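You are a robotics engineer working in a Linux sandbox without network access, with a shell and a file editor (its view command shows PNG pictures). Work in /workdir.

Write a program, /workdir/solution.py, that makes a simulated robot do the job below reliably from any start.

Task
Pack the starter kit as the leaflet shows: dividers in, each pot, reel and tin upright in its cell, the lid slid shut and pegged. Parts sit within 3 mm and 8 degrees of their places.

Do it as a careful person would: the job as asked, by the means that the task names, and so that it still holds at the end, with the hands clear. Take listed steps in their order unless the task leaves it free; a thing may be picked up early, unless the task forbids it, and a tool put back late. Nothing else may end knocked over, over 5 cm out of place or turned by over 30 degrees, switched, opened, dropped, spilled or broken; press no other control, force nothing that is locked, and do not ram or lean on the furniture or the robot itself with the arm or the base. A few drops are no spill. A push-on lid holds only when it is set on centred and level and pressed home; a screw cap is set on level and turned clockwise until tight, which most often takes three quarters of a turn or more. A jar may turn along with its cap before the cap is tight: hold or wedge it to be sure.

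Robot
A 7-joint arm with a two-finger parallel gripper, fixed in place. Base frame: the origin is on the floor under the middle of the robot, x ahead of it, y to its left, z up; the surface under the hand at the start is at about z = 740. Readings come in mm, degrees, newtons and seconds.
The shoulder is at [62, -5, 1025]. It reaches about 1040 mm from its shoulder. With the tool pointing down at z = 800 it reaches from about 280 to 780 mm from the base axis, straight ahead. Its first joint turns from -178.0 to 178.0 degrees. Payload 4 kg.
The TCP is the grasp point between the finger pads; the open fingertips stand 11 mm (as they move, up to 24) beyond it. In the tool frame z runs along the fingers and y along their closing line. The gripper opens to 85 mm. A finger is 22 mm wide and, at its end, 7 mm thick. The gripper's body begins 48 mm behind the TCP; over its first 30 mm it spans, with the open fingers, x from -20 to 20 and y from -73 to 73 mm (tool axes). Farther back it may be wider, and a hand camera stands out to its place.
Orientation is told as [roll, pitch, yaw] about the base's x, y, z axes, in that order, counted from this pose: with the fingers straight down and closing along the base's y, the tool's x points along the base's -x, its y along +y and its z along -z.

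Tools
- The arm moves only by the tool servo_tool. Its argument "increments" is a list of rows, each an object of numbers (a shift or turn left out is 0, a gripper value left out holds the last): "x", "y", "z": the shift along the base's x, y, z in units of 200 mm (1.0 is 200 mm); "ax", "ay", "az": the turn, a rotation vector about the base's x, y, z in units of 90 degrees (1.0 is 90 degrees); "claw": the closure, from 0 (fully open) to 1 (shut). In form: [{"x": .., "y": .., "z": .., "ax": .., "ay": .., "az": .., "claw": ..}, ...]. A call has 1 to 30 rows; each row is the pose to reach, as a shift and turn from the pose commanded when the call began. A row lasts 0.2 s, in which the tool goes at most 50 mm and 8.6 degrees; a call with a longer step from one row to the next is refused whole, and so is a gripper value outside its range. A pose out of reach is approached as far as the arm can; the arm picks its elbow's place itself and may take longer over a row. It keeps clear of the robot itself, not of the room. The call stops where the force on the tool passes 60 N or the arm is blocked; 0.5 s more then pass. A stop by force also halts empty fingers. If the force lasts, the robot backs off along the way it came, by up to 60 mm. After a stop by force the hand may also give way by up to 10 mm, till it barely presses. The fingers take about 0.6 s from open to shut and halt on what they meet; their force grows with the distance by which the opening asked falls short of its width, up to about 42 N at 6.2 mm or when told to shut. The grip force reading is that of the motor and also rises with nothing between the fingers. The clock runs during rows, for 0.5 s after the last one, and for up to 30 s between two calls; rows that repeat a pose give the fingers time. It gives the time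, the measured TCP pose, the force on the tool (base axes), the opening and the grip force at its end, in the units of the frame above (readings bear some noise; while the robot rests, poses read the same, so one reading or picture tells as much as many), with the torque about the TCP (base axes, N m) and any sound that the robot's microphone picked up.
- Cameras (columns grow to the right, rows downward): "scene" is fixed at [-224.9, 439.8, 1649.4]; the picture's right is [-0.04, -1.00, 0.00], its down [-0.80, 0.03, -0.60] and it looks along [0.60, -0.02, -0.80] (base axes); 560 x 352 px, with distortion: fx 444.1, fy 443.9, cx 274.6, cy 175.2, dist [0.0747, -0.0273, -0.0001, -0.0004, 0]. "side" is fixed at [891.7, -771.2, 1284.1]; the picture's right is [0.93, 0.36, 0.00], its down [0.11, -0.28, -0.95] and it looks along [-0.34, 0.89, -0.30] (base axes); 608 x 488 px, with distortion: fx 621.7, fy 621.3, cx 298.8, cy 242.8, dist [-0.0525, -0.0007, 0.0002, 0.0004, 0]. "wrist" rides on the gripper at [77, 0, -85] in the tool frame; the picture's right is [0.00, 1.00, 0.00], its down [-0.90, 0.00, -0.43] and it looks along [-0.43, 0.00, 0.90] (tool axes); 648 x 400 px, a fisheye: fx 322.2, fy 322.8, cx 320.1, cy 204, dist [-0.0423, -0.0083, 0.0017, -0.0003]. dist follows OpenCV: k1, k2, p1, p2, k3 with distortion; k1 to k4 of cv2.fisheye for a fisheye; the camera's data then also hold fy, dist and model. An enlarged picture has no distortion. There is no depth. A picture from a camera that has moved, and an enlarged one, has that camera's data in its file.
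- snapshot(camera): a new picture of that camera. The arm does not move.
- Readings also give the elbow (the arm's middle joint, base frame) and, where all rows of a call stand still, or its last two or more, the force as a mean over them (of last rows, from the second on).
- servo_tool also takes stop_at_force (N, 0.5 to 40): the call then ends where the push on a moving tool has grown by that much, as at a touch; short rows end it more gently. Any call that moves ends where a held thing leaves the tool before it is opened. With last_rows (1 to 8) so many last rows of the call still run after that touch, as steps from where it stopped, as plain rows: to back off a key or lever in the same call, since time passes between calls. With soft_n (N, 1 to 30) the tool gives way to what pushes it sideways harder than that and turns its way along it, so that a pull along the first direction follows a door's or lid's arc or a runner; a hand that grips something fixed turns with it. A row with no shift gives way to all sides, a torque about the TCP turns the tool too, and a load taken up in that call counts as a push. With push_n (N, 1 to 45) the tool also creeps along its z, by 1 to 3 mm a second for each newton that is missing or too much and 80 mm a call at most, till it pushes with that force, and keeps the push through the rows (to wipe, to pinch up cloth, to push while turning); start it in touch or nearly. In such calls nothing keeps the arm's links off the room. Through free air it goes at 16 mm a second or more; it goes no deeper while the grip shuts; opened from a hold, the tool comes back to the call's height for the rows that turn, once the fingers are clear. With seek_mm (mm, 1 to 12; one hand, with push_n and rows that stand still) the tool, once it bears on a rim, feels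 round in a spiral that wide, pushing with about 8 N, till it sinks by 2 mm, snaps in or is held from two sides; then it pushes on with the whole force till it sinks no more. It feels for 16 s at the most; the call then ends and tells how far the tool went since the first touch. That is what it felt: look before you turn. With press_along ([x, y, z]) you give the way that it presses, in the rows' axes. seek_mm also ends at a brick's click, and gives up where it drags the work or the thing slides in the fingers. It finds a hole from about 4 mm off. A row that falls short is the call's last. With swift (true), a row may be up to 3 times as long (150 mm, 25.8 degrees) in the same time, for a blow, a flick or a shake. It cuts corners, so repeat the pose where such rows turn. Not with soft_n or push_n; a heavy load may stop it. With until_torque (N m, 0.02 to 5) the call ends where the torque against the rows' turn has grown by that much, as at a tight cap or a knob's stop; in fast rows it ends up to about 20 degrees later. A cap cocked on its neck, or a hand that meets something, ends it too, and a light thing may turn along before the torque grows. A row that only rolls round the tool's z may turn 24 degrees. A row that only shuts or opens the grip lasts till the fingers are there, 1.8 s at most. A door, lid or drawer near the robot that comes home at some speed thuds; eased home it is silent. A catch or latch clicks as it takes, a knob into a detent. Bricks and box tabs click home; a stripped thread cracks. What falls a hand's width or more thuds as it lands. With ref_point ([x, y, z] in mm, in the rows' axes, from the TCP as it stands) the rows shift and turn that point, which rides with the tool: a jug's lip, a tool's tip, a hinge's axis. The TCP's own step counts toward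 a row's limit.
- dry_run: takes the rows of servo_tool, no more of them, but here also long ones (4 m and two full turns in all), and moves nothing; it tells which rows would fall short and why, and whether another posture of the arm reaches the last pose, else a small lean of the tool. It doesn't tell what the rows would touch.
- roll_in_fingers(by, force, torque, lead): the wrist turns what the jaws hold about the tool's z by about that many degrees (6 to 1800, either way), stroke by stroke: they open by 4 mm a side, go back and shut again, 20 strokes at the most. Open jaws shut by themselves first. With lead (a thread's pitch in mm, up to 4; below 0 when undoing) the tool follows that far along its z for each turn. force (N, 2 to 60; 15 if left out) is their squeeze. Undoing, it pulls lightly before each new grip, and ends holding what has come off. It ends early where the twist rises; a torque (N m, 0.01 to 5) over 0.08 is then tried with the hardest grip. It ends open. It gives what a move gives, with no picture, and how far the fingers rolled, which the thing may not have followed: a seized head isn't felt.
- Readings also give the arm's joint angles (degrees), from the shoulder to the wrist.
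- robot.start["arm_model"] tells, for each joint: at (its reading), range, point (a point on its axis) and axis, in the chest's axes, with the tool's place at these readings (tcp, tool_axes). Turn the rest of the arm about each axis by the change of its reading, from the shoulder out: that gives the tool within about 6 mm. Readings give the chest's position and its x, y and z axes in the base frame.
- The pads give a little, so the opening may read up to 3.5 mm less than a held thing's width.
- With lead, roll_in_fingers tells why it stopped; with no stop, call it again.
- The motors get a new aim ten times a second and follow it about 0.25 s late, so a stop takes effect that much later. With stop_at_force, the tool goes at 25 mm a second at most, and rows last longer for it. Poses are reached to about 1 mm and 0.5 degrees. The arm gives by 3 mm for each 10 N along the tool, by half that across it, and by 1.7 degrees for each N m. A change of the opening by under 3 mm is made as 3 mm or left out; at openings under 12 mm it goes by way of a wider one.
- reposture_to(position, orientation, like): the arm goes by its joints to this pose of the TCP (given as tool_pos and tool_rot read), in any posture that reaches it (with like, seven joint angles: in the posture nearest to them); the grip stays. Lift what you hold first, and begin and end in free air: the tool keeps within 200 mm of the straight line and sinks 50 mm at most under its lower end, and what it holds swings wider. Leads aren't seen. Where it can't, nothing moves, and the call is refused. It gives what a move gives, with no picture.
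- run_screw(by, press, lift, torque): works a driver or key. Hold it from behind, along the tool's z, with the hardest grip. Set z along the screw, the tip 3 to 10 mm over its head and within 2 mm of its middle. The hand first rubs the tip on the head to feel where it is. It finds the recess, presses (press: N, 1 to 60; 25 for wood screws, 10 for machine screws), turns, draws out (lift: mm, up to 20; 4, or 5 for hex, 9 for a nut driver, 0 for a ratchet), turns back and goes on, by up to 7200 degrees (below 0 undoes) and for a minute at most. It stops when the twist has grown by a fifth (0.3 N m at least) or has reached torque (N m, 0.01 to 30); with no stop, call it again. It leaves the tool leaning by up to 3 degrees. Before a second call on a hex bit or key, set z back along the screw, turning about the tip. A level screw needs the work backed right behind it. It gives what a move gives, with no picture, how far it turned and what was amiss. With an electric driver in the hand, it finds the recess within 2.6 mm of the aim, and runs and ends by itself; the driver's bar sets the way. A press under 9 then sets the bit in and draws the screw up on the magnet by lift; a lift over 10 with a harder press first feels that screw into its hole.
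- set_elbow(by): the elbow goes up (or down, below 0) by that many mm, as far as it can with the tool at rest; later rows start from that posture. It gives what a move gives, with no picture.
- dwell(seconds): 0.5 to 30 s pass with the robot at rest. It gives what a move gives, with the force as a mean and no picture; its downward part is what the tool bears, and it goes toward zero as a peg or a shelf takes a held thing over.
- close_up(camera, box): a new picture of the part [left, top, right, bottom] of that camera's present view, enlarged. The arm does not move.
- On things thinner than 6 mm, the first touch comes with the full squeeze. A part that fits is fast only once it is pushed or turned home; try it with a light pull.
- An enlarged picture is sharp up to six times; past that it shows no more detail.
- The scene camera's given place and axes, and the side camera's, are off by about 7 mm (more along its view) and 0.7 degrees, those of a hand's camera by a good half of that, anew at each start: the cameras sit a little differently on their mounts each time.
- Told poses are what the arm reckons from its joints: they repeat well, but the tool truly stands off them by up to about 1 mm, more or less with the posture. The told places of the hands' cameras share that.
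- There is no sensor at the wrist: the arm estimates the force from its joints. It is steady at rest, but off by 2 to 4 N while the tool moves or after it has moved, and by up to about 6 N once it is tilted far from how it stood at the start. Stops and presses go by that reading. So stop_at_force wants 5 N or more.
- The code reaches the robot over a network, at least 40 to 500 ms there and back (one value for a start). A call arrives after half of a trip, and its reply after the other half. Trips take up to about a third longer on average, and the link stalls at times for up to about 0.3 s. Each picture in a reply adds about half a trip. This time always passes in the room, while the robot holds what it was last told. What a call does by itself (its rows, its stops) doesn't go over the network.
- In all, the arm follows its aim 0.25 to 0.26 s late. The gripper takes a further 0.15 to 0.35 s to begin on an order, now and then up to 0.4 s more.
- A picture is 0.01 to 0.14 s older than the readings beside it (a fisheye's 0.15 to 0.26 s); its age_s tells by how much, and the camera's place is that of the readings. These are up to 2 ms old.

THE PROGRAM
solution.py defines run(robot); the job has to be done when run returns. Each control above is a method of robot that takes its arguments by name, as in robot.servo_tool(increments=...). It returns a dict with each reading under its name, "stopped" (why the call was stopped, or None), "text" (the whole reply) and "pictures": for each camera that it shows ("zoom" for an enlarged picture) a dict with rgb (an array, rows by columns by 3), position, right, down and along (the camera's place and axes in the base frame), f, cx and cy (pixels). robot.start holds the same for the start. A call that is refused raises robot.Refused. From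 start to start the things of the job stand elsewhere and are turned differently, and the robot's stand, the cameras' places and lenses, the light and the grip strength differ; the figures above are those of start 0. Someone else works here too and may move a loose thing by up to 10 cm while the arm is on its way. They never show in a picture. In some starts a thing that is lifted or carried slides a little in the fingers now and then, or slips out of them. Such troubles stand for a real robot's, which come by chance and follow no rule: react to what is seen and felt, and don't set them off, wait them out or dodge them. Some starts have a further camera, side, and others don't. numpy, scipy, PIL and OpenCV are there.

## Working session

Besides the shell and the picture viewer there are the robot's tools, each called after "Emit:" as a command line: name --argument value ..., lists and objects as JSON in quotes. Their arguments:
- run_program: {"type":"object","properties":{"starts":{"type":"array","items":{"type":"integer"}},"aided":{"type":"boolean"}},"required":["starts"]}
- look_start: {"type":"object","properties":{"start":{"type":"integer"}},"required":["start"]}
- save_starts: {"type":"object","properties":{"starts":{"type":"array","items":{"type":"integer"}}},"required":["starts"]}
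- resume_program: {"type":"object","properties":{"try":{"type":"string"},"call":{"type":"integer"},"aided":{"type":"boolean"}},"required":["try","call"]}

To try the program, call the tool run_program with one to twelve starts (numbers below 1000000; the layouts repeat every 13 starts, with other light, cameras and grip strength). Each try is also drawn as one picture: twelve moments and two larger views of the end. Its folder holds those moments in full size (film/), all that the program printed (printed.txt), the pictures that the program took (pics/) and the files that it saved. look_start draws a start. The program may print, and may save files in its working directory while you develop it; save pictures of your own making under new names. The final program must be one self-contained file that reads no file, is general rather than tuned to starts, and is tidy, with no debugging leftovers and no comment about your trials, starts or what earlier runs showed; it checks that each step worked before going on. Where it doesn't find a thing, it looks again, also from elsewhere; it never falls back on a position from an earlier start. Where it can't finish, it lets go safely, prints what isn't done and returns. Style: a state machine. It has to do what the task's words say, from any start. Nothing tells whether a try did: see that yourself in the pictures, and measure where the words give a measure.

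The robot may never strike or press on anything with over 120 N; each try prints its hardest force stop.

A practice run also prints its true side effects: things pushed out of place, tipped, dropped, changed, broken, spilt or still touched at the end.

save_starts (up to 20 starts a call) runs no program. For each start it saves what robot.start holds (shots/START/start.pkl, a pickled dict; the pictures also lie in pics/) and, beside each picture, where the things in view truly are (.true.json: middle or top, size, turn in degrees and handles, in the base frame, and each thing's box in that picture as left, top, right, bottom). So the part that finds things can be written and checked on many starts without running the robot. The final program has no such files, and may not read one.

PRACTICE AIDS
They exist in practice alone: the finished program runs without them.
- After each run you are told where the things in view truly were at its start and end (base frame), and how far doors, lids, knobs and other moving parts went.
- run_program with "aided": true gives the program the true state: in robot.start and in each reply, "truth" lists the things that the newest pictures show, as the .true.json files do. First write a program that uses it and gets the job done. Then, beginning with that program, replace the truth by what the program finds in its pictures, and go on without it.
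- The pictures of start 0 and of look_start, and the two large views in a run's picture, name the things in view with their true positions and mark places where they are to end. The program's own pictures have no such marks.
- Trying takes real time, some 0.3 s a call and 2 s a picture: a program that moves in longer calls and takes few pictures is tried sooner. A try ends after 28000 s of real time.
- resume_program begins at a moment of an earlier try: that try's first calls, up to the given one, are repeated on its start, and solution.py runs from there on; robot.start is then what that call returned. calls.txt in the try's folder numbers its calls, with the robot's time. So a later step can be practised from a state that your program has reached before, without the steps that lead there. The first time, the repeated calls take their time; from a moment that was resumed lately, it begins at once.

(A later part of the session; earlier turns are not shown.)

```bash
cd /workdir && sed -n 305,375p src/i_job.py; cat src/e_shapes.py src/f_scene.py
```

```text
            raise Trouble(f"no room or reach to take the {part.name}")
        print('plan', round(min(plans, key=lambda plan: plan[0])[0], 1), 'tilt %.0f' % angle_between(min(plans, key=lambda plan: plan[0])[1].R[:, 2], -Z))  #D
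        grip = part.pose.inv() @ min(plans, key=lambda plan: plan[0])[1]
        hand.travel(hand.lifted(part.pose @ grip, (part.pose @ grip).p[2] + 50), opening=opening)
        view = hand.picture()
        if in_box:
            self.measure(part, view, flat(5), part.shape.tops)
        else:
            self.measure(part, view, flat(10))
        twins = [other for other in scene.pots if other.shape.colour == part.shape.colour and not other.packed]
        print('top', '%.2f' % amount([view], part.shape.colour, part.pose(part.shape.height * Z + 13 * RIM_POINTS)), '%.2f' % hole_depth([view], part.pose(40 * Z)))  #D
        if len(twins) > 1 and (hole_depth([view], part.pose(40 * Z)) > 0.5) != part.shape.is_reel:
            twins[0].pose, twins[1].pose = twins[1].pose, twins[0].pose
            return self.choose
        hand.go(hand.lifted(part.pose @ grip, (part.pose @ grip).p[2] + (32 if in_box else 22)))
        hand.take(part, part.pose @ grip, 38)
        return self.place_pot

    def place_pot(self):
        hand, scene, part = self.hand, self.scene, self.part
        grip = hand.grip.inv()
        cells = self.cell_options(level((0, 0, 0), 90 - heading(grip.R[:, 1])) @ grip)
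        if not cells or not all(divider.packed for divider in scene.dividers):
            return self.put_aside
        cost, (pose,) = cells[0]
        print('cell', round(cost, 1))  #D
        place = scene.box.inv() @ pose
        self.look_into_box(hand.lifted(pose, CRUISE))
        hand.travel((scene.box @ place).raised(36), height=CRUISE - 5)
        hand.feel(scene.box @ place, force=7, step=5)
        print(' down', ((scene.box @ place).inv() @ self.arm.pose).p, self.arm.force, self.arm.stopped)  #D
        if self.arm.pose.p[2] > pose.p[2] + 9:
            raise Trouble(f"the {part.name} met something on the way into its cell")
        hand.release(3.8)
        hand.go(self.arm.aim.raised(30), step=8)
        return self.check_pot

    def miss(self, part, view):
        """How far from the middle of its cell the pot stands in the view."""
        scene = self.scene
        part.pose = scene.box @ part.home
        self.measure(part, view, flat(7), part.shape.tops, scene.walls())
        colour = part.shape.colour.replace("white", "grey")
        if amount([view], colour, part.pose(part.shape.height * Z + 14 * RIM_POINTS), scene.walls()) < 0.3:
            raise Trouble(f"the top of the {part.name} was not seen in its cell")
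        print('result', inbox(part), 'seen', (scene.box.inv()(part.pose.p) - part.home.p)[:2], 'colour %.2f' % amount([view], colour, part.pose(part.shape.height * Z + 14 * RIM_POINTS), scene.walls()))  #D
        return np.linalg.norm(part.pose.p - scene.box(part.home.p))

    def check_pot(self):
        part = self.part
        miss = self.miss(part, self.look_into_box(self.hand.lifted(self.arm.aim, CRUISE)))
        if miss > min(1.8 + 0.25 * part.shifts, 2.8):
            return self.shift_pot
        part.packed, part.in_doubt = True, False
        return self.choose

    def shift_pot(self):
        """Takes the pot where it stands in its cell and slides it to the middle."""
        hand, scene, part = self.hand, self.scene, self.part
        part.shifts += 1
        if part.shifts > PATIENCE:
            raise Trouble(f"the {part.name} would not move to the middle of its cell")
        way = scene.box(part.home.p) - part.pose.p
        options = [(cost, [part.pose @ spin @ grip, (part.pose @ spin @ grip).shifted(way)])
                   for cost, grip in self.pot_grips(True) for spin in spins(10)]
        (grasp, _), = hand.choose(f"shift the {part.name}", options, 44, but=[part, *scene.dividers], want=2.5, least=0)
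        hand.travel(grasp.raised(30), opening=44)
        hand.take(part, grasp, 38)
        hand.go(self.arm.aim.shifted(way), step=2)
        hand.release(3.8)
        hand.go(self.arm.aim.raised(30), step=8)


# ---------------------------------------------------------------- the parts

def outline(solid, eye, change, crease=None, spacing=4.0):
    """The edges round a cuboid as seen from the eye; with crease also those within its outline."""
    rows, corners = [], np.array([solid.low, solid.high])
    for (a, b, c), high_b, high_c in itertools.product(((0, 1, 2), (1, 0, 2), (2, 0, 1)), (0, 1), (0, 1)):
        ends = corners.copy()
        ends[:, b], ends[:, c] = corners[high_b, b], corners[high_c, c]
        faces = [np.eye(3)[b] * (2 * high_b - 1), np.eye(3)[c] * (2 * high_c - 1)]
        shown = [face for face in faces if face @ (eye - ends[0]) > 0]
        hidden = [face for face in faces if face @ (eye - ends[0]) <= 0]
        gap = min(spacing, (ends[1, a] - ends[0, a]) / 5)
        if len(shown) == 1:
            rows.append(edge(*ends, hidden[0], change, gap))
        elif len(shown) == 2 and crease is not None and shown[1][2] > 0:
            rows.append(edge(*ends, shown[0], crease, gap))
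    return rows


def round_outline(radius, low, high, eye, change):
    """The outline of a cylinder about z as seen from the eye."""
    rows = []
    for z, outer in ((low, eye[2] < low), (high, eye[2] > high)):
        rim = ring(z * Z, radius, change, 48)
        facing = (rim[:, 6:9] * (eye - rim[:, :3])).sum(1) > 0
        rows.append(rim[facing != outer])
    if np.hypot(*eye[:2]) > 1.3 * radius:
        spread = np.degrees(np.arccos(radius / np.hypot(*eye[:2])))
        for out in (direction(heading(eye) + spread), direction(heading(eye) - spread)):
            rows.append(edge(radius * out + low * Z, radius * out + high * Z, out, change, 2.0))
    return rows


class Box:
    """Origin on the table under its middle; x points to the open end with the peg hole."""
    RIM, LEDGE, FLOOR = 63.0, 52.0, 8.0
    HOLE = np.array([110.5, 0.0, LEDGE])
    OUTSIDE = Solid((-121.5, -61, 0), (121.5, 61, RIM))
    solids = [Solid((-121.5, 52, 0), (95.5, 61, RIM)), Solid((-121.5, -61, 0), (95.5, -52, RIM)),
              Solid((90, 56, 0), (121.5, 61, RIM)), Solid((90, -61, 0), (121.5, -56, RIM)),
              Solid((-121.5, -61, 0), (-116.5, 61, RIM)), Solid((-121.5, -61, 0), (-112.5, 61, LEDGE)),
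              Solid((99.5, -61, 0), (121.5, 61, LEDGE))]

    @classmethod
    def edges(cls, eye):
        rows = [edge((-121.5, -58, cls.RIM), (-121.5, 58, cls.RIM), -X, GREENER if eye[0] > -121 else DARKER),
                edge((-116.5, -50, cls.RIM), (-116.5, 50, cls.RIM), X, DARKER, 8),
                edge((-112.5, -50, cls.LEDGE), (-112.5, 50, cls.LEDGE), X, DARKER),
                edge((99.5, -50, cls.LEDGE), (99.5, 50, cls.LEDGE), -X, DARKER),
                edge((121.5, -53, cls.LEDGE), (121.5, 53, cls.LEDGE), X, GREENER if eye[0] < 121 else DARKER)]
        for side in (1, -1):
            rows.append(edge((-113, side * 52, cls.RIM), (92, side * 52, cls.RIM), -side * Y, DARKER, 6))
            rows.append(edge((-118, side * 61, cls.RIM), (118, side * 61, cls.RIM), side * Y,
                             GREENER if side * eye[1] < 64 else DARKER))
            if side * eye[1] > 70:
                rows.append(edge((-118, side * 61, 0), (118, side * 61, 0), side * Y, GREENER, 8))
        return np.vstack(rows)


class Rack:
    """Origin on the table under its middle; x runs along its slots."""
    solids = [Solid((-40, -70, 0), (40, 70, 5))]
    FILLED = Solid((-54, -70, 0), (54, 70, 33))
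    slots = [Pose((0, y, 5)) for y in (-54, -18, 18, 54)]

    @classmethod
    def edges(cls, eye):
        return np.vstack(outline(cls.solids[0], eye, LIGHTER))


class Divider:
    """Origin in the middle of its lower edge; x runs along it. The long one has notches on top."""
    HEIGHT = 28.0
    centre, colour = 14 * Z, "brown"

    def __init__(self, length, notches=(), change=GREENER):
        self.length, self.notches, self.change = length, notches, change
        self.bulk = self.solids = [Solid((-length / 2, -2, 0), (length / 2, 2, self.HEIGHT))]

    def over_wood(self):
        return Divider(self.length, self.notches, ANY)

    def edges(self, eye):
        rows = np.vstack(outline(self.bulk[0], eye, self.change, self.change))
        for x in self.notches:
            rows = rows[(np.abs(rows[:, 0] - x) > 6) | (rows[:, 2] < 20)]
        return rows


class Rim:
    """The edge round a pot's top: all that shows of it in its cell."""
    solids = []

    def __init__(self, radius, height, change):
        self.rows = ring(height * Z, radius, change, 48)

    def edges(self, eye):
        return self.rows


class Pot:
    """A pot, reel or tin. Origin in the middle of its foot."""
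    radius, waist = 19.0, 20.0
    centre = waist * Z
    solids = []

    def __init__(self, name):
        self.is_reel, self.is_tin = "reel" in name, "tin" in name
        self.colour, self.height = ("white", 38.0) if self.is_tin else (name.split()[0], 40.0)
        self.rounding = 0.0 if self.is_reel else 1.3
        self.bulk = [Column(self.radius, self.height)]
        self.tops = [Rim(self.radius, self.height - self.rounding, ANY)] + [Rim(17.8, self.height, DARKER)] * self.is_tin

    def edges(self, eye):
        return np.vstack(round_outline(self.radius, self.rounding, self.height - self.rounding, eye, ANY))


class Lid:
    """Origin in the middle of its underside; x points to the end with the ring."""
    NOSE, HALF_WIDTH = -119.0, 55.5
    RING = np.array([108.0, 0.0, 4.0])
    centre, colour = 14 * Z, "brown"
    solids = [Solid((-24, -6.3, 4), (24, 6.3, 22.5))]
    bulk = [Solid((NOSE, -HALF_WIDTH, 0), (-NOSE, HALF_WIDTH, 5)), Solid((-25, -7, 4), (25, 7, 24))]

    def edges(self, eye):
        rows = outline(self.solids[0], eye, GREENER) + [ring(self.RING, 7, BLUER, 16)]
        for inset, change in ((0, LIGHTER), (2.8, DARKER)):
            nose, tail, side = -113 + inset, 119 - inset, 54.5 - inset
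            rows += [edge((nose, -50, 4), (nose, 50, 4), -X, change),
                     edge((tail, -50, 4), (tail, 50, 4), X, change),
                     edge((-108, side, 4), (114, side, 4), Y, change),
                     edge((-108, -side, 4), (114, -side, 4), -Y, change)]
        return np.vstack(rows)


class Peg:
    """Origin on the tip of its shaft; z runs to its head."""
    radius, waist, height = 8.0, 22.5, 32.0
    centre, colour = 25 * Z, "brass"
    solids = []
    bulk = [Column(3, 18), Column(radius, 14, Pose(18 * Z))]

    def edges(self, eye):
        return np.vstack(round_outline(self.radius, 18, 30.8, eye, BLUER) + round_outline(3, 1.5, 17, eye, ANY))


class Part:
    """A thing to pack. home is its place in the box, pose where it was last seen (None if lost)."""

    def __init__(self, name, shape, home):
        self.name, self.shape, self.home = name, shape, home
        self.pose = self.lost_at = None
        self.packed = self.in_doubt = False
        self.shifts = 0


def kit_parts():
    """The parts and their places, in the order of the leaflet."""
    parts = [Part("long divider", Divider(211, (-54, 0, 54)), level((-6.5, 0, Box.FLOOR)))]
    parts += [Part("short divider", Divider(103), level((x, 0, Box.FLOOR), 90)) for x in (-60.5, -6.5, 47.5)]
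    rows = {27: ("purple pot", "green pot", "yellow pot", "red pot"),
            -27: ("clasp tin", "blue reel", "white reel", "pink pot")}
    parts += [Part(name, Pot(name), level((x, y, Box.FLOOR)))
              for y, names in rows.items() for x, name in zip((74.5, 20.5, -33.5, -87.5), names)]
    return parts + [Part("lid", Lid(), level((2.5, 0, Box.LEDGE))), Part("peg", Peg(), level(Box.HOLE - 14 * Z))]


# ---------------------------------------------------------------- what is known of the table

RACK = Solid((-40, -70, 0), (40, 70, 13))
PEG_BLOCK = Solid((-20, -20, 0), (20, 20, 22))
LEAFLET = [Solid((-213, -2, -3), (213, 297, 2), Pose(R=turn(63 * X))), Solid((-213, 0, 0), (213, 200, 5))]


def hand_balls(opening):
    """The hand as rows of a point in the tool frame and a radius."""
    tip, half = tip_length(opening), opening / 2
    finger = [(x, half + y, tip - z, 0) for x in (-11, 0, 11) for y in (0, 7.5) for z in (0, 12, 24, 37)]
    finger += [(x, half + 13, tip - z, 0) for x in (-7.3, 0, 7.3) for z in (6, 16, 26, 37)]
    finger += [(x, y, z, 13) for x in (-7, 7) for y, z in
               ((half + 10, tip - 50), (half / 2 + 36, tip / 2 - 52), (half / 4 + 50, -62))]
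    body = [(0, 0, -z, 41) for z in (88, 120)] + [(0, 0, -z, 48) for z in (160, 200, 250, 310)]
    body += [(89, y, -95, 25) for y in (-12, 12)] + [(66, y, -150, 27) for y in (-22, 22)]
    body += [(-41, y, -z, 20) for y in (-12, 12) for z in (90, 110)]
    return np.vstack([finger, np.array(finger) * [1, -1, 1, 1], body])


def bulk_balls(bulk, pose=Pose()):
    points = pose(np.vstack([body.points() for body in bulk]))
    return np.c_[points, np.zeros(len(points))]


def tips_above(pose, opening, z):
    """The hand's pose, raised as far as needed to keep the fingertips above z."""
    corners = [(x, y * (opening / 2 + 7.5), tip_length(opening)) for x in (-11, 11) for y in (-1, 1)]
    return pose.raised(max(0.0, z - pose(corners)[:, 2].min()))


def clearance(poses, balls, bodies):
    """For each pose, the least gap between the balls and the bodies (or the table, for all but points)."""
    points = np.array([pose(balls[:, :3]) for pose in poses])
    gaps = np.where(balls[:, 3] > 0, points[..., 2] - TABLE, np.inf)
    for body in bodies:
        gaps = np.minimum(gaps, body.distance(points))
    return (gaps - balls[:, 3]).min(1)


def bodies_of(parts):
    return [body.placed(part.pose) for part in parts if part.pose is not None for body in part.shape.bulk]


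class Scene:
    """Where the things were last seen."""

    def __init__(self):
        self.parts = kit_parts()
        self.dividers, self.pots, (self.lid, self.peg) = self.parts[:4], self.parts[4:-2], self.parts[-2:]
        self.box = self.rack = self.peg_block = self.leaflet = self.table = None
        self.reserved = []

    def move_box(self, pose):
        for part in self.parts:
            if part.packed:
                part.pose = pose @ self.box.inv() @ part.pose
        self.box = pose

    def things(self, but=()):
        """The bodies of all known things but the given parts; Box stands for the box with what is packed."""
        fixtures = [([RACK], self.rack), ([PEG_BLOCK], self.peg_block), (LEAFLET, self.leaflet),
                    (Box.solids, None if Box in but else self.box)]
        return ([body.placed(pose) for bodies, pose in fixtures if pose is not None for body in bodies]
                + bodies_of(part for part in self.parts if part not in but and not (part.packed and Box in but)))

    def obstacles(self, but=()):
        return self.things(but) + ([] if self.table is None else [self.table])

    def walls(self):
        return [solid.placed(self.box) for solid in Box.solids]

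    def in_box(self, point):
        return bool((np.abs(self.box.inv()(point)[:2]) < Box.OUTSIDE.high[:2]).all())

    def ground(self, point):
        return TABLE + Box.FLOOR * self.in_box(point)

    def room(self, points, but=()):
        """For points on the table: how far it is to the nearest thing or to the table's edge."""
        gaps = self.table.margin(points)
        for body in self.obstacles(but) + self.reserved:
            gaps = np.minimum(gaps, body.distance(points + 3 * Z))
        return gaps if Box in but else np.minimum(gaps, Box.OUTSIDE.placed(self.box).distance(points + 3 * Z))
```

```bash
cd /workdir && cat src/g_find.py src/g_hunt.py
```

```text
# ---------------------------------------------------------------- finding things

def amount(views, colour, points, solids=()):
    """How much of the colour the views show at these points."""
    values = [view.mask(colour)[tuple(view.project(points[view.sees(points, solids)]).round().astype(int).T[::-1])]
              for view in views]
    return float(np.concatenate(values + [[0.0]]).mean())


def patch(x, y, weight=1.0, hole=None):
    """A piece of a template: a rectangle (ranges x and y) that adds its mean, without an inner one."""
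    def inside(u, v, x, y):
        return (x[0] <= u) & (u <= x[1]) & (y[0] <= v) & (v <= y[1])
    return weight, lambda u, v: inside(u, v, x, y) & ~(inside(u, v, *hole) if hole else np.False_)


def frame(x, y, width, weight=1.0):
    return patch((-x - width, x + width), (-y - width, y + width), weight, ((-x, x), (-y, y)))


def band(inner, outer, weight=1.0):
    return weight, lambda u, v: (inner <= np.hypot(u, v)) & (np.hypot(u, v) <= outer)


class Chart:
    """Views laid on level planes over a grid round a point, for finding things by their colours."""

    def __init__(self, views, middle, span=1300.0, cell=2.5):
        self.views, self.cell = views, cell
        steps = np.arange(-span / 2, span / 2, cell)
        self.grid = np.stack(np.meshgrid(middle[0] + steps, middle[1] + steps, [TABLE]), -1)[:, :, 0]
        self.clear = [1 - view.cover(view.fingers, 3) for view in views]
        self.inside = np.ones(self.grid.shape[:2], bool)

    def hide(self, bodies):
        """From now on leaves out the pixels that show these bodies."""
        for view, clear in zip(self.views, self.clear):
            clear *= 1 - view.cover(bodies, 3)

    def layers(self, colour, height):
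        """Per view: the colour's mask on the plane at this height over the table, and where it is seen."""
        for view, clear in zip(self.views, self.clear):
            pixels = view.project(self.grid + height * Z).clip(-1e4, 1e4).astype(np.float32)
            yield (cv2.remap(picture, pixels, None, cv2.INTER_LINEAR) for picture in (view.mask(colour) * clear, clear))

    def layer(self, colour, height):
        """The views' mean, with a share of the best one, since glare may bleach a colour in the others."""
        masks, seen = np.array([list(pair) for pair in self.layers(colour, height)]).swapaxes(0, 1)
        return (0.7 * masks.sum(0) / np.maximum(seen.sum(0), 0.5) + 0.3 * masks.max(0)) * self.inside

    def away_from(self, bodies, gap, height=3.0):
        """The cells that lie farther than the gap from all of the bodies."""
        points = self.grid[1::3, 1::3] + height * Z
        gaps = np.min([body.distance(points) for body in bodies] + [np.full(points.shape[:2], 1e3)], 0)
        return cv2.resize(gaps, self.grid.shape[1::-1]) > gap

    def find(self, layer, template, size, yaws=(0,), count=1, apart=30.0):
        """The best matches of a template of this radius, as (score, pose on the table)."""
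        steps = np.arange(-int(size / self.cell), int(size / self.cell) + 1) * self.cell
        offsets = np.stack(np.meshgrid(steps, steps, [0.0]), -1)[:, :, 0]
        scores = []
        for yaw in yaws:
            u, v, _ = np.moveaxis(offsets @ turn(yaw * Z), -1, 0)
            kernel = sum(weight * piece(u, v) / piece(u, v).sum() for weight, piece in template)
            scores.append(cv2.filter2D(layer.astype(np.float32), -1, kernel, borderType=cv2.BORDER_CONSTANT))
        best, which, found = np.max(scores, 0), np.argmax(scores, 0), []
        for _ in range(count):
            index = np.unravel_index(best.argmax(), best.shape)
            found.append((float(best[index]), level(self.grid[index], yaws[which[index]])))
            best[np.linalg.norm(self.grid - self.grid[index], axis=2) < apart] = -9
        return found


class Table:
    """The table top as far as it was seen: its outline, its bare parts and the walls behind it."""

    def __init__(self, chart, shoulder):
        self.corner, self.cell = chart.grid[0, 0], chart.cell
        bare = np.max([next(pair) for pair in chart.layers("table", 0)], 0) > 0.5
        solid = cv2.morphologyEx(bare.astype(np.uint8), cv2.MORPH_OPEN, np.ones((9, 9), np.uint8))
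        _, labels, stats, _ = cv2.connectedComponentsWithStats(solid)
        areas = np.r_[0, stats[1:, cv2.CC_STAT_AREA]]
        if areas.max() * self.cell ** 2 < 300 ** 2:
            raise Trouble("the table was not found")
        hull = cv2.convexHull(cv2.findNonZero((areas[labels] > areas.max() / 8).astype(np.uint8)))
        self.inside = cv2.fillConvexPoly(np.zeros_like(solid), hull, 1) > 0
        self.bare = cv2.morphologyEx(bare.astype(np.uint8), cv2.MORPH_CLOSE, np.ones((4, 4), np.uint8)) > 0
        corners = chart.grid[tuple(cv2.approxPolyDP(hull, 3, True)[:, 0, ::-1].T)]
        normals = unit(np.cross(Z, np.roll(corners, -1, 0) - corners))
        normals *= np.sign(((corners.mean(0) - corners) * normals).sum(1))[:, None]
        self.walls = [(corner, normal) for corner, normal in zip(corners, normals) if (shoulder - corner) @ normal > 250]
        self.margins = None

    def distance(self, points):
        """To the nearest wall."""
        return np.min([(points - corner) @ normal for corner, normal in self.walls]
                      + [np.full(points.shape[:-1], np.inf)], 0)

    def account_for(self, chart, bodies):
        """What is known to stand on the table doesn't count as clutter, nor does what it hides."""
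        free = (self.bare | ~chart.away_from(bodies, 35)) & self.inside
        self.margins = self.cell * cv2.distanceTransform(free.astype(np.uint8), cv2.DIST_L2, 5)

    def cells(self, points):
        index = np.rint((points - self.corner)[..., :2] / self.cell).astype(int).clip(0, len(self.inside) - 1)
        return index[..., 1], index[..., 0]

    def margin(self, points):
        """To the table's edge or the nearest clutter."""
        return self.margins[self.cells(points)]

    def shows_in(self, view):
        """For each pixel: does it look at the table or at something on it?"""
        rays = view.rays(np.stack(np.indices(view.image.shape[:2])[::-1], -1))
        return self.inside[self.cells(view.camera.p + rays * (TABLE - view.camera.p[2]) / rays[..., 2:].clip(max=-0.01))]


def best_fit(shape, poses, views, play, solids=()):
    """Of several guesses the one that fits the views best, as (pose, share)."""
    return max((locate(shape, pose, views, play, solids) for pose in poses), key=lambda found: found[1])


def hole_depth(views, top):
    """How much darker the middle of a pot's top is than its rim: a reel has a hole there, the tin print."""
    depths = [0.0]
    for view in views:
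        points = top + np.array([[shift + radius * RIM_POINTS for radius in (2.2, 14)]
                                 for shift in np.vstack([0 * Z, 1.5 * RIM_POINTS, 3 * RIM_POINTS])])
        if view.sees(points.reshape(-1, 3)).all():
            light = view.sample(view.project(points.reshape(len(points), -1, 3)))[..., 1].reshape(points.shape[:3])
            depths.append(1 - light[:, 0].max(1).min() / np.median(light[:, 1]))
    return max(depths)


def brown_share(shape, pose, views, solids=()):
    """How well a divider at this pose agrees with the views: its upper face is brown up to its ends, and no farther."""
    up = pose.R[2]
    face = shape.centre + (2 * np.sign(up[1]) * Y if abs(up[1]) > 0.5 else 14 * np.sign(up[2]) * Z)
    along = np.arange(3, shape.length / 2 - 1, 3.0)
    beyond = shape.length / 2 + np.arange(4, 20, 3.0)
    inner, outer = (amount(views, "brown", pose(face + np.outer(np.r_[-x, x], X)), solids) for x in (along, beyond))
    return inner - outer


class Survey:
    """Finds the things on the table in a sweep of wide views, and enters them in the scene."""

    def __init__(self, scene, views, middle, shoulder):
        self.scene, self.views, self.shoulder = scene, views, shoulder
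        self.chart = Chart(views, middle)
        scene.table = Table(self.chart, shoulder)
        self.chart.inside = scene.table.inside
        self.facing = heading(middle - shoulder)
        self.find_leaflet()
        self.find_box()

    def find_leaflet(self):
        template = [patch((-205, 205), (5, 60)), patch((-230, 230), (-30, -5), -1),
                    patch((-250, -225), (0, 15), -0.2), patch((225, 250), (0, 15), -0.2)]
        (score, pose), = self.chart.find(self.chart.layer("other", 0), template, 260,
                                         self.facing - np.arange(30, 151, 2.5))
        print('leaflet %.2f' % score, pose.p, pose.yaw)  #D
        if score > 0.6:
            self.scene.leaflet = pose
        if self.scene.leaflet is not None:
            self.chart.hide([body.placed(self.scene.leaflet) for body in LEAFLET])

    def find_box(self):
        template = [frame(110, 50, 10), frame(132, 72, 15, -0.7)]
        found = self.chart.find(self.chart.layer("wood", 60), template, 175, range(0, 180, 4), 2, 150)
        guesses = [pose @ end for _, pose in found for end in ENDS]
        if self.scene.box is not None:
            guesses = [pose for pose in guesses if abs(wrap(pose.yaw - self.scene.box.yaw)) < 90] + [self.scene.box]
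        pose, share = best_fit(Box, guesses, self.views, flat(10, 4))
        print('found box', [round(score, 2) for score, _ in found], '%.2f' % share, err(pose, 'kit box'))  #D
        if share < 0.3:
            raise Trouble("the box was not found")
        self.scene.move_box(pose)

    def find_parts(self):
        """Each thing that is found is hidden from the searches that follow."""
        scene, chart = self.scene, self.chart
        for part in scene.parts:
            part.pose = part.pose if part.packed else None
        chart.hide(bodies_of(scene.pots))
        self.find_pots()
        chart.hide([Box.OUTSIDE.placed(scene.box)])
        self.find_rack()
        self.find_lid()
        self.find_peg_block()
        self.find_peg()
        scene.table.account_for(chart, [Box.OUTSIDE.placed(scene.box), *scene.things()])

    def find_pots(self):
        scene = self.scene
        for colour in ("purple", "green", "yellow", "red", "blue", "pink", "white"):
            wanted = [part for part in scene.pots if part.shape.colour == colour and not part.packed]
            layer = self.chart.layer(colour, 41) * (scene.table.distance(self.chart.grid) > 60)
            found = self.chart.find(layer, [band(0, 17), band(24, 30, -0.8)], 32, count=len(wanted))
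            print('found', colour, [round(score, 2) for score, _ in found])  #D
            found = [pose.at_height(scene.ground(pose.p)) for score, pose in found if score > 0.15]
            found = [locate(wanted[0].shape.tops[0], pose, self.views, flat(7))[0] for pose in found]
            if len(found) > 1:
                print('hole', np.round([hole_depth(self.views, pose.p + 40 * Z) for pose in found], 2).tolist())  #D
                found.sort(key=lambda pose: hole_depth(self.views, pose.p + 40 * Z))
            for part, pose in itertools.zip_longest(wanted, found):
                part.pose = pose
            self.chart.hide(bodies_of(wanted))

    def find_rack(self):
        found = self.chart.find(self.chart.layer("dark", 8), [patch((-38, 38), (-68, 68)), frame(46, 76, 10, -0.8)],
                                105, range(0, 180, 4), 2, 120)
        pose, share = best_fit(Rack, [pose for _, pose in found], self.views, flat(6, 4))
        print('found rack', [round(score, 2) for score, _ in found], '%.2f' % share, err(pose, 'divider rack'))  #D
        if share > 0.3:
            self.scene.rack = pose
            self.chart.hide([Rack.FILLED.placed(pose)])

    def find_lid(self):
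        part, chart = self.scene.lid, self.chart
        if part.packed:
            return
        template = [frame(112, 50.5, 5), patch((-22, 22), (-5, 5), 0.25), frame(100, 38, 8, -0.6), frame(122, 60, 8, -0.6)]
        found = chart.find(np.maximum(chart.layer("line", 4), chart.layer("dark", 12) * 0.5),
                           template, 150, range(0, 180, 3), 3, 60)
        fits = [locate(part.shape, pose @ end, self.views, flat(7, 3)) for _, pose in found for end in ENDS]
        scores = [share + 0.5 * amount(self.views, "brass", pose(Lid.RING + 5.5 * RIM_POINTS)) for pose, share in fits]
        pose, share = fits[np.argmax(scores)]
        print('found lid', [round(score, 2) for score, _ in found], np.round(scores, 2).tolist(), '%.2f' % share, err(pose, 'lid'), [wrap(pose.yaw - t['yaw']) for t in true('sliding')])  #D
        part.pose = pose if share > 0.35 else None
        chart.hide(bodies_of([part]))

    def find_peg_block(self):
        template = [patch((-18, 18), (-18, 18)), frame(27, 27, 8, -1.2)]
        (score, pose), = self.chart.find(self.chart.layer("dark", 20), template, 52, range(0, 90, 6))
        print('found block %.2f' % score, err(pose, 'peg block'))  #D
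        if score > 0.5:
            self.scene.peg_block = pose
            self.chart.hide([PEG_BLOCK.placed(pose)])

    def find_peg(self):
        part, chart = self.scene.peg, self.chart
        if part.packed:
            return
        lone = chart.find(chart.layer("other", 9), [band(0, 6), band(17, 28, -1.5)], 30, count=6)
        found = sorted(((score + amount(self.views, "brass", pose(9 * Z + 5 * RIM_POINTS))
                         - np.linalg.norm(pose.p - self.scene.box.p) / 800, pose) for score, pose in lone),
                       key=lambda entry: -entry[0])
        print('found peg', np.round([score for score, _ in found], 2).tolist(), [found[0][1].p - t['centre'] for t in true('locking')])  #D
        part.pose = found[0][1] @ Pose(Peg.height * Z, turn(180 * X)) if found[0][0] > 0.3 else None


# ---------------------------------------------------------------- finding a part that has fallen

QUARTER_TURNS = Rotation.create_group("O")


def turned_about(shape, pose, rotation):
    """The pose, turned about the part's centre by a rotation in the base frame."""
    return Pose(pose(shape.centre), rotation @ pose.R) @ Pose(-shape.centre)


def turned_over(shape, pose):
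    return turned_about(shape, pose, turn(180 * pose.R[:, 0]))


def lowest(shape, pose):
    """The height of the part's lowest point."""
    return min(body.placed(pose).lowest() for body in shape.bulk)


def roughness(views, skin, solids):
    """How much more speckled than the whole picture the views are on these patches of a surface."""
    values = [1.0]
    for view in views:
        points = skin[:, :3]
        points = points[((unit(view.camera.p - points) * unit(skin[:, 3:])).sum(1) > 0.5) & view.sees(points, solids)]
        grey = np.log(view.image.mean(2) + 20)
        detail = cv2.blur(np.abs(cv2.GaussianBlur(grey, (0, 0), 0.8) - cv2.GaussianBlur(grey, (0, 0), 2)), (3, 3))
        values += list(detail[tuple(view.project(points).round().astype(int).T[::-1])] / np.median(detail))
    return float(np.mean(values))


class Hunt:
    """Finds a part that may lie any way: first by its coloured silhouette in several views, then by its edges."""

    def __init__(self, scene, part, views):
        self.scene, self.views = scene, views
        self.shape = shape = part.shape
        self.skin = np.vstack([body.skin() for body in shape.solids or shape.bulk]) - [*shape.centre, 0, 0, 0]
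        spread = (self.skin[:, :3] ** 2).max(0)
        self.turns = np.degrees(1 / np.sqrt(spread.sum() - spread))  # about each axis: what moves its ends by 1 mm
        others = [other for other in scene.parts if other is not part and other.pose is not None]
        known = [body.placed(other.pose) for other in others for body in other.shape.solids or other.shape.bulk]
        self.solids = scene.walls() + known
        if scene.leaflet is not None:
            known += [body.placed(scene.leaflet) for body in LEAFLET]
        self.gains = []
        for view in views:
            on_table = 1 - view.cover([Box.OUTSIDE.placed(scene.box), *scene.things([part])], 5)
            likely = 0.8 * view.mask("dark") if shape.colour == "brown" else 0.45 * view.mask("other")
            gain = np.maximum(view.mask(shape.colour.replace("white", "grey")), likely * on_table) - 0.4
            gain = np.maximum(gain, 0.3 * view.cover(scene.walls()) - 0.4)
            gain = np.where(view.cover(known, 2), gain.clip(-0.1, 0), gain)
            gain *= (1 - view.cover(view.fingers, 3)) * scene.table.shows_in(view)
            self.gains.append(cv2.GaussianBlur(np.pad(gain[2:-2, 2:-2], 2), (0, 0), 1.5))

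    def lookups(self, points):
        for view, gain in zip(self.views, self.gains):
            index = np.rint(view.project(points)).clip(0, len(gain) - 1).astype(int)
            yield view, gain[index[..., 1], index[..., 0]]

    def seeds(self, middle, span, step):
        """The points round the middle that have the part's colour in the views that see them."""
        steps = np.arange(-span / 2, span / 2, step)
        points = np.stack(np.meshgrid(middle[0] + steps, middle[1] + steps, TABLE + np.arange(2, 105, step)), -1)
        points = points.reshape(-1, 3)
        points = points[self.scene.table.inside[self.scene.table.cells(points)]]
        gains = np.array([gain for _, gain in self.lookups(points)])
        return points[((gains > 0.1).sum(0) >= 2) & (gains.sum(0) > 0.2 * (gains != 0).sum(0))]

    def scores(self, centres, axes):
        """For each guess: the coloured area within its silhouettes less the rest, and their whole area."""
        points = self.skin[:, :3] @ axes.swapaxes(1, 2) + centres[:, None]
        score = area = 0
        for view, gain in self.lookups(points):
            towards = (unit(view.camera.p - centres)[:, None] @ axes)[:, 0]
            shown = np.maximum(towards @ self.skin[:, 3:].T, 0) / len(self.views)
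            score, area = score + (shown * gain).sum(1), area + shown.sum(1)
        return score - 20 * np.maximum(TABLE - 1 - points[..., 2].min(1), 0), area

    def guesses(self, middle, span, step):
        """Likely poses round the middle. What one round has explained doesn't count in the next."""
        gains, poses = self.gains, []
        for _ in range(3):
            found = self.climb(self.seeds(middle, span, step))
            bodies = [body.placed(pose) for pose in found[:1] for body in self.shape.solids or self.shape.bulk]
            self.gains = [np.where(view.cover(bodies, 2), gain.clip(max=-0.1), gain)
                          for view, gain in zip(self.views, self.gains)]
            poses += found
        self.gains = gains
        return poses

    def climb(self, seeds, count=4000):
        """Tries many poses at the seeds and improves the best of them. Returns those that differ."""
        if not len(seeds):
            return []
        random = np.random.default_rng(0)
        centres = seeds[random.integers(len(seeds), size=count)]
        axes = (Rotation.from_rotvec(np.outer(random.uniform(0, 2 * np.pi, count), Z))
                * Rotation.from_rotvec(random.normal(size=(count, 3)) * 0.4 * random.random((count, 1)))
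                * QUARTER_TURNS[random.integers(len(QUARTER_TURNS), size=count)]).as_matrix()
        scores, _ = self.scores(centres, axes)
        for kept, size in zip(np.geomspace(150, 24, 28).astype(int), np.geomspace(12, 0.6, 28)):
            best = np.argsort(-scores)[:kept]
            steps = random.normal(size=(kept, 12, 6)) * size * (random.random((kept, 12, 6)) < 0.5)
            steps[:, 0] = 0
            centres = (centres[best, None] + steps[..., :3] @ axes[best].swapaxes(1, 2)).reshape(-1, 3)
            twists = Rotation.from_rotvec(steps[..., 3:].reshape(-1, 3) * self.turns, degrees=True)
            axes = np.repeat(axes[best], 12, 0) @ twists.as_matrix()
            scores, _ = self.scores(centres, axes)
            best = scores.reshape(kept, 12).argmax(1) + 12 * np.arange(kept)
            centres, axes, scores = centres[best], axes[best], scores[best]
        poses = []
        for index in np.argsort(-scores):
            pose = Pose(centres[index], axes[index]) @ Pose(-self.shape.centre)
            if all(self.apart(pose, other) > 3 for other in poses):
                poses.append(pose)
        return poses[:3]

    def apart(self, a, b):
        """How far the part's surface at one pose lies from the part at the other, at most."""
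        points = b.inv()(a(self.skin[:, :3] + self.shape.centre))
        return np.abs(np.min([body.distance(points) for body in self.shape.solids or self.shape.bulk], 0)).max()

    def squared(self, pose):
        """Poses like this one in which the part stands or lies level."""
        shape = self.shape
        if isinstance(shape, Divider):
            downs = [Y * np.copysign(1, -pose.R[2, 1]), Z * np.copysign(1, -pose.R[2, 2])]
            return [turned_about(shape, pose, swing(pose.R @ down, -Z)) for down in downs]
        if isinstance(shape, Lid):
            return [turned_about(shape, pose, swing(pose.R[:, 2], Z))]
        turns = [np.eye(3)] + [turn(yaw * Z) @ turn(90 * Y) for yaw in range(0, 180, 20)]
        poses = [Pose(pose(shape.centre), axes) @ Pose(-shape.centre) for axes in turns]
        return poses + [turned_over(shape, pose) for pose in poses if isinstance(shape, Peg)]

    def in_cells(self):
        """The ways in which a pot may stand or lie in the empty cells."""
        cells = [self.scene.box @ pot.home for pot in self.scene.pots if not pot.packed]
        return [cell @ Pose(Pot.centre, turn(tip)) @ Pose(-Pot.centre) for cell in cells for tip in (0 * X, 90 * X, 90 * Y)]

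    def fitted(self, pose, play, bonus=0.0):
        """The pose fitted to the edges, and its merit: the share of its edges plus that of its colour."""
        shape = self.shape.over_wood() if isinstance(self.shape, Divider) else self.shape
        if np.count_nonzero(play) < 5:
            pose = search(shape, pose, self.views, play, self.solids)
        pose, share = fit(shape, pose, self.views, play, 1.5 if np.count_nonzero(play) < 5 else 3, self.solids)
        score, area = self.scores(pose(shape.centre)[None], pose.R[None])
        return share + float(score[0] / area[0]) + bonus, pose, share, np.count_nonzero(play)

    def resting(self, pose):
        """Fits a level pose; near the table or the floor of the box it is taken to rest there."""
        gap = lowest(self.shape, pose) - self.scene.ground(pose(self.shape.centre))
        upward = np.abs(pose.R[2]) > 0.9
        spin = upward * self.turns.clip(0, 2) * (not upward[2] or isinstance(self.shape, (Divider, Lid)))
        if gap < 9:
            return self.fitted(pose.raised(-gap), 6 * np.r_[~upward, spin], 0.12)
        return self.fitted(pose, 6 * np.r_[1, 1, 1, spin], 0.06)

    def find(self, guesses):
        """The best fit, as (merit, pose)."""
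        found = [self.fitted(guess, 4 * np.r_[1, 1, 1, self.turns]) for guess in guesses]
        poses = [pose for _, best, *_ in sorted(found, key=lambda entry: -entry[0])[:2] for pose in self.squared(best)]
        found += [self.resting(pose) for pose in poses + (self.in_cells() if isinstance(self.shape, Pot) else [])]
        self.all = found
        return max(found, key=lambda entry: entry[0])
```

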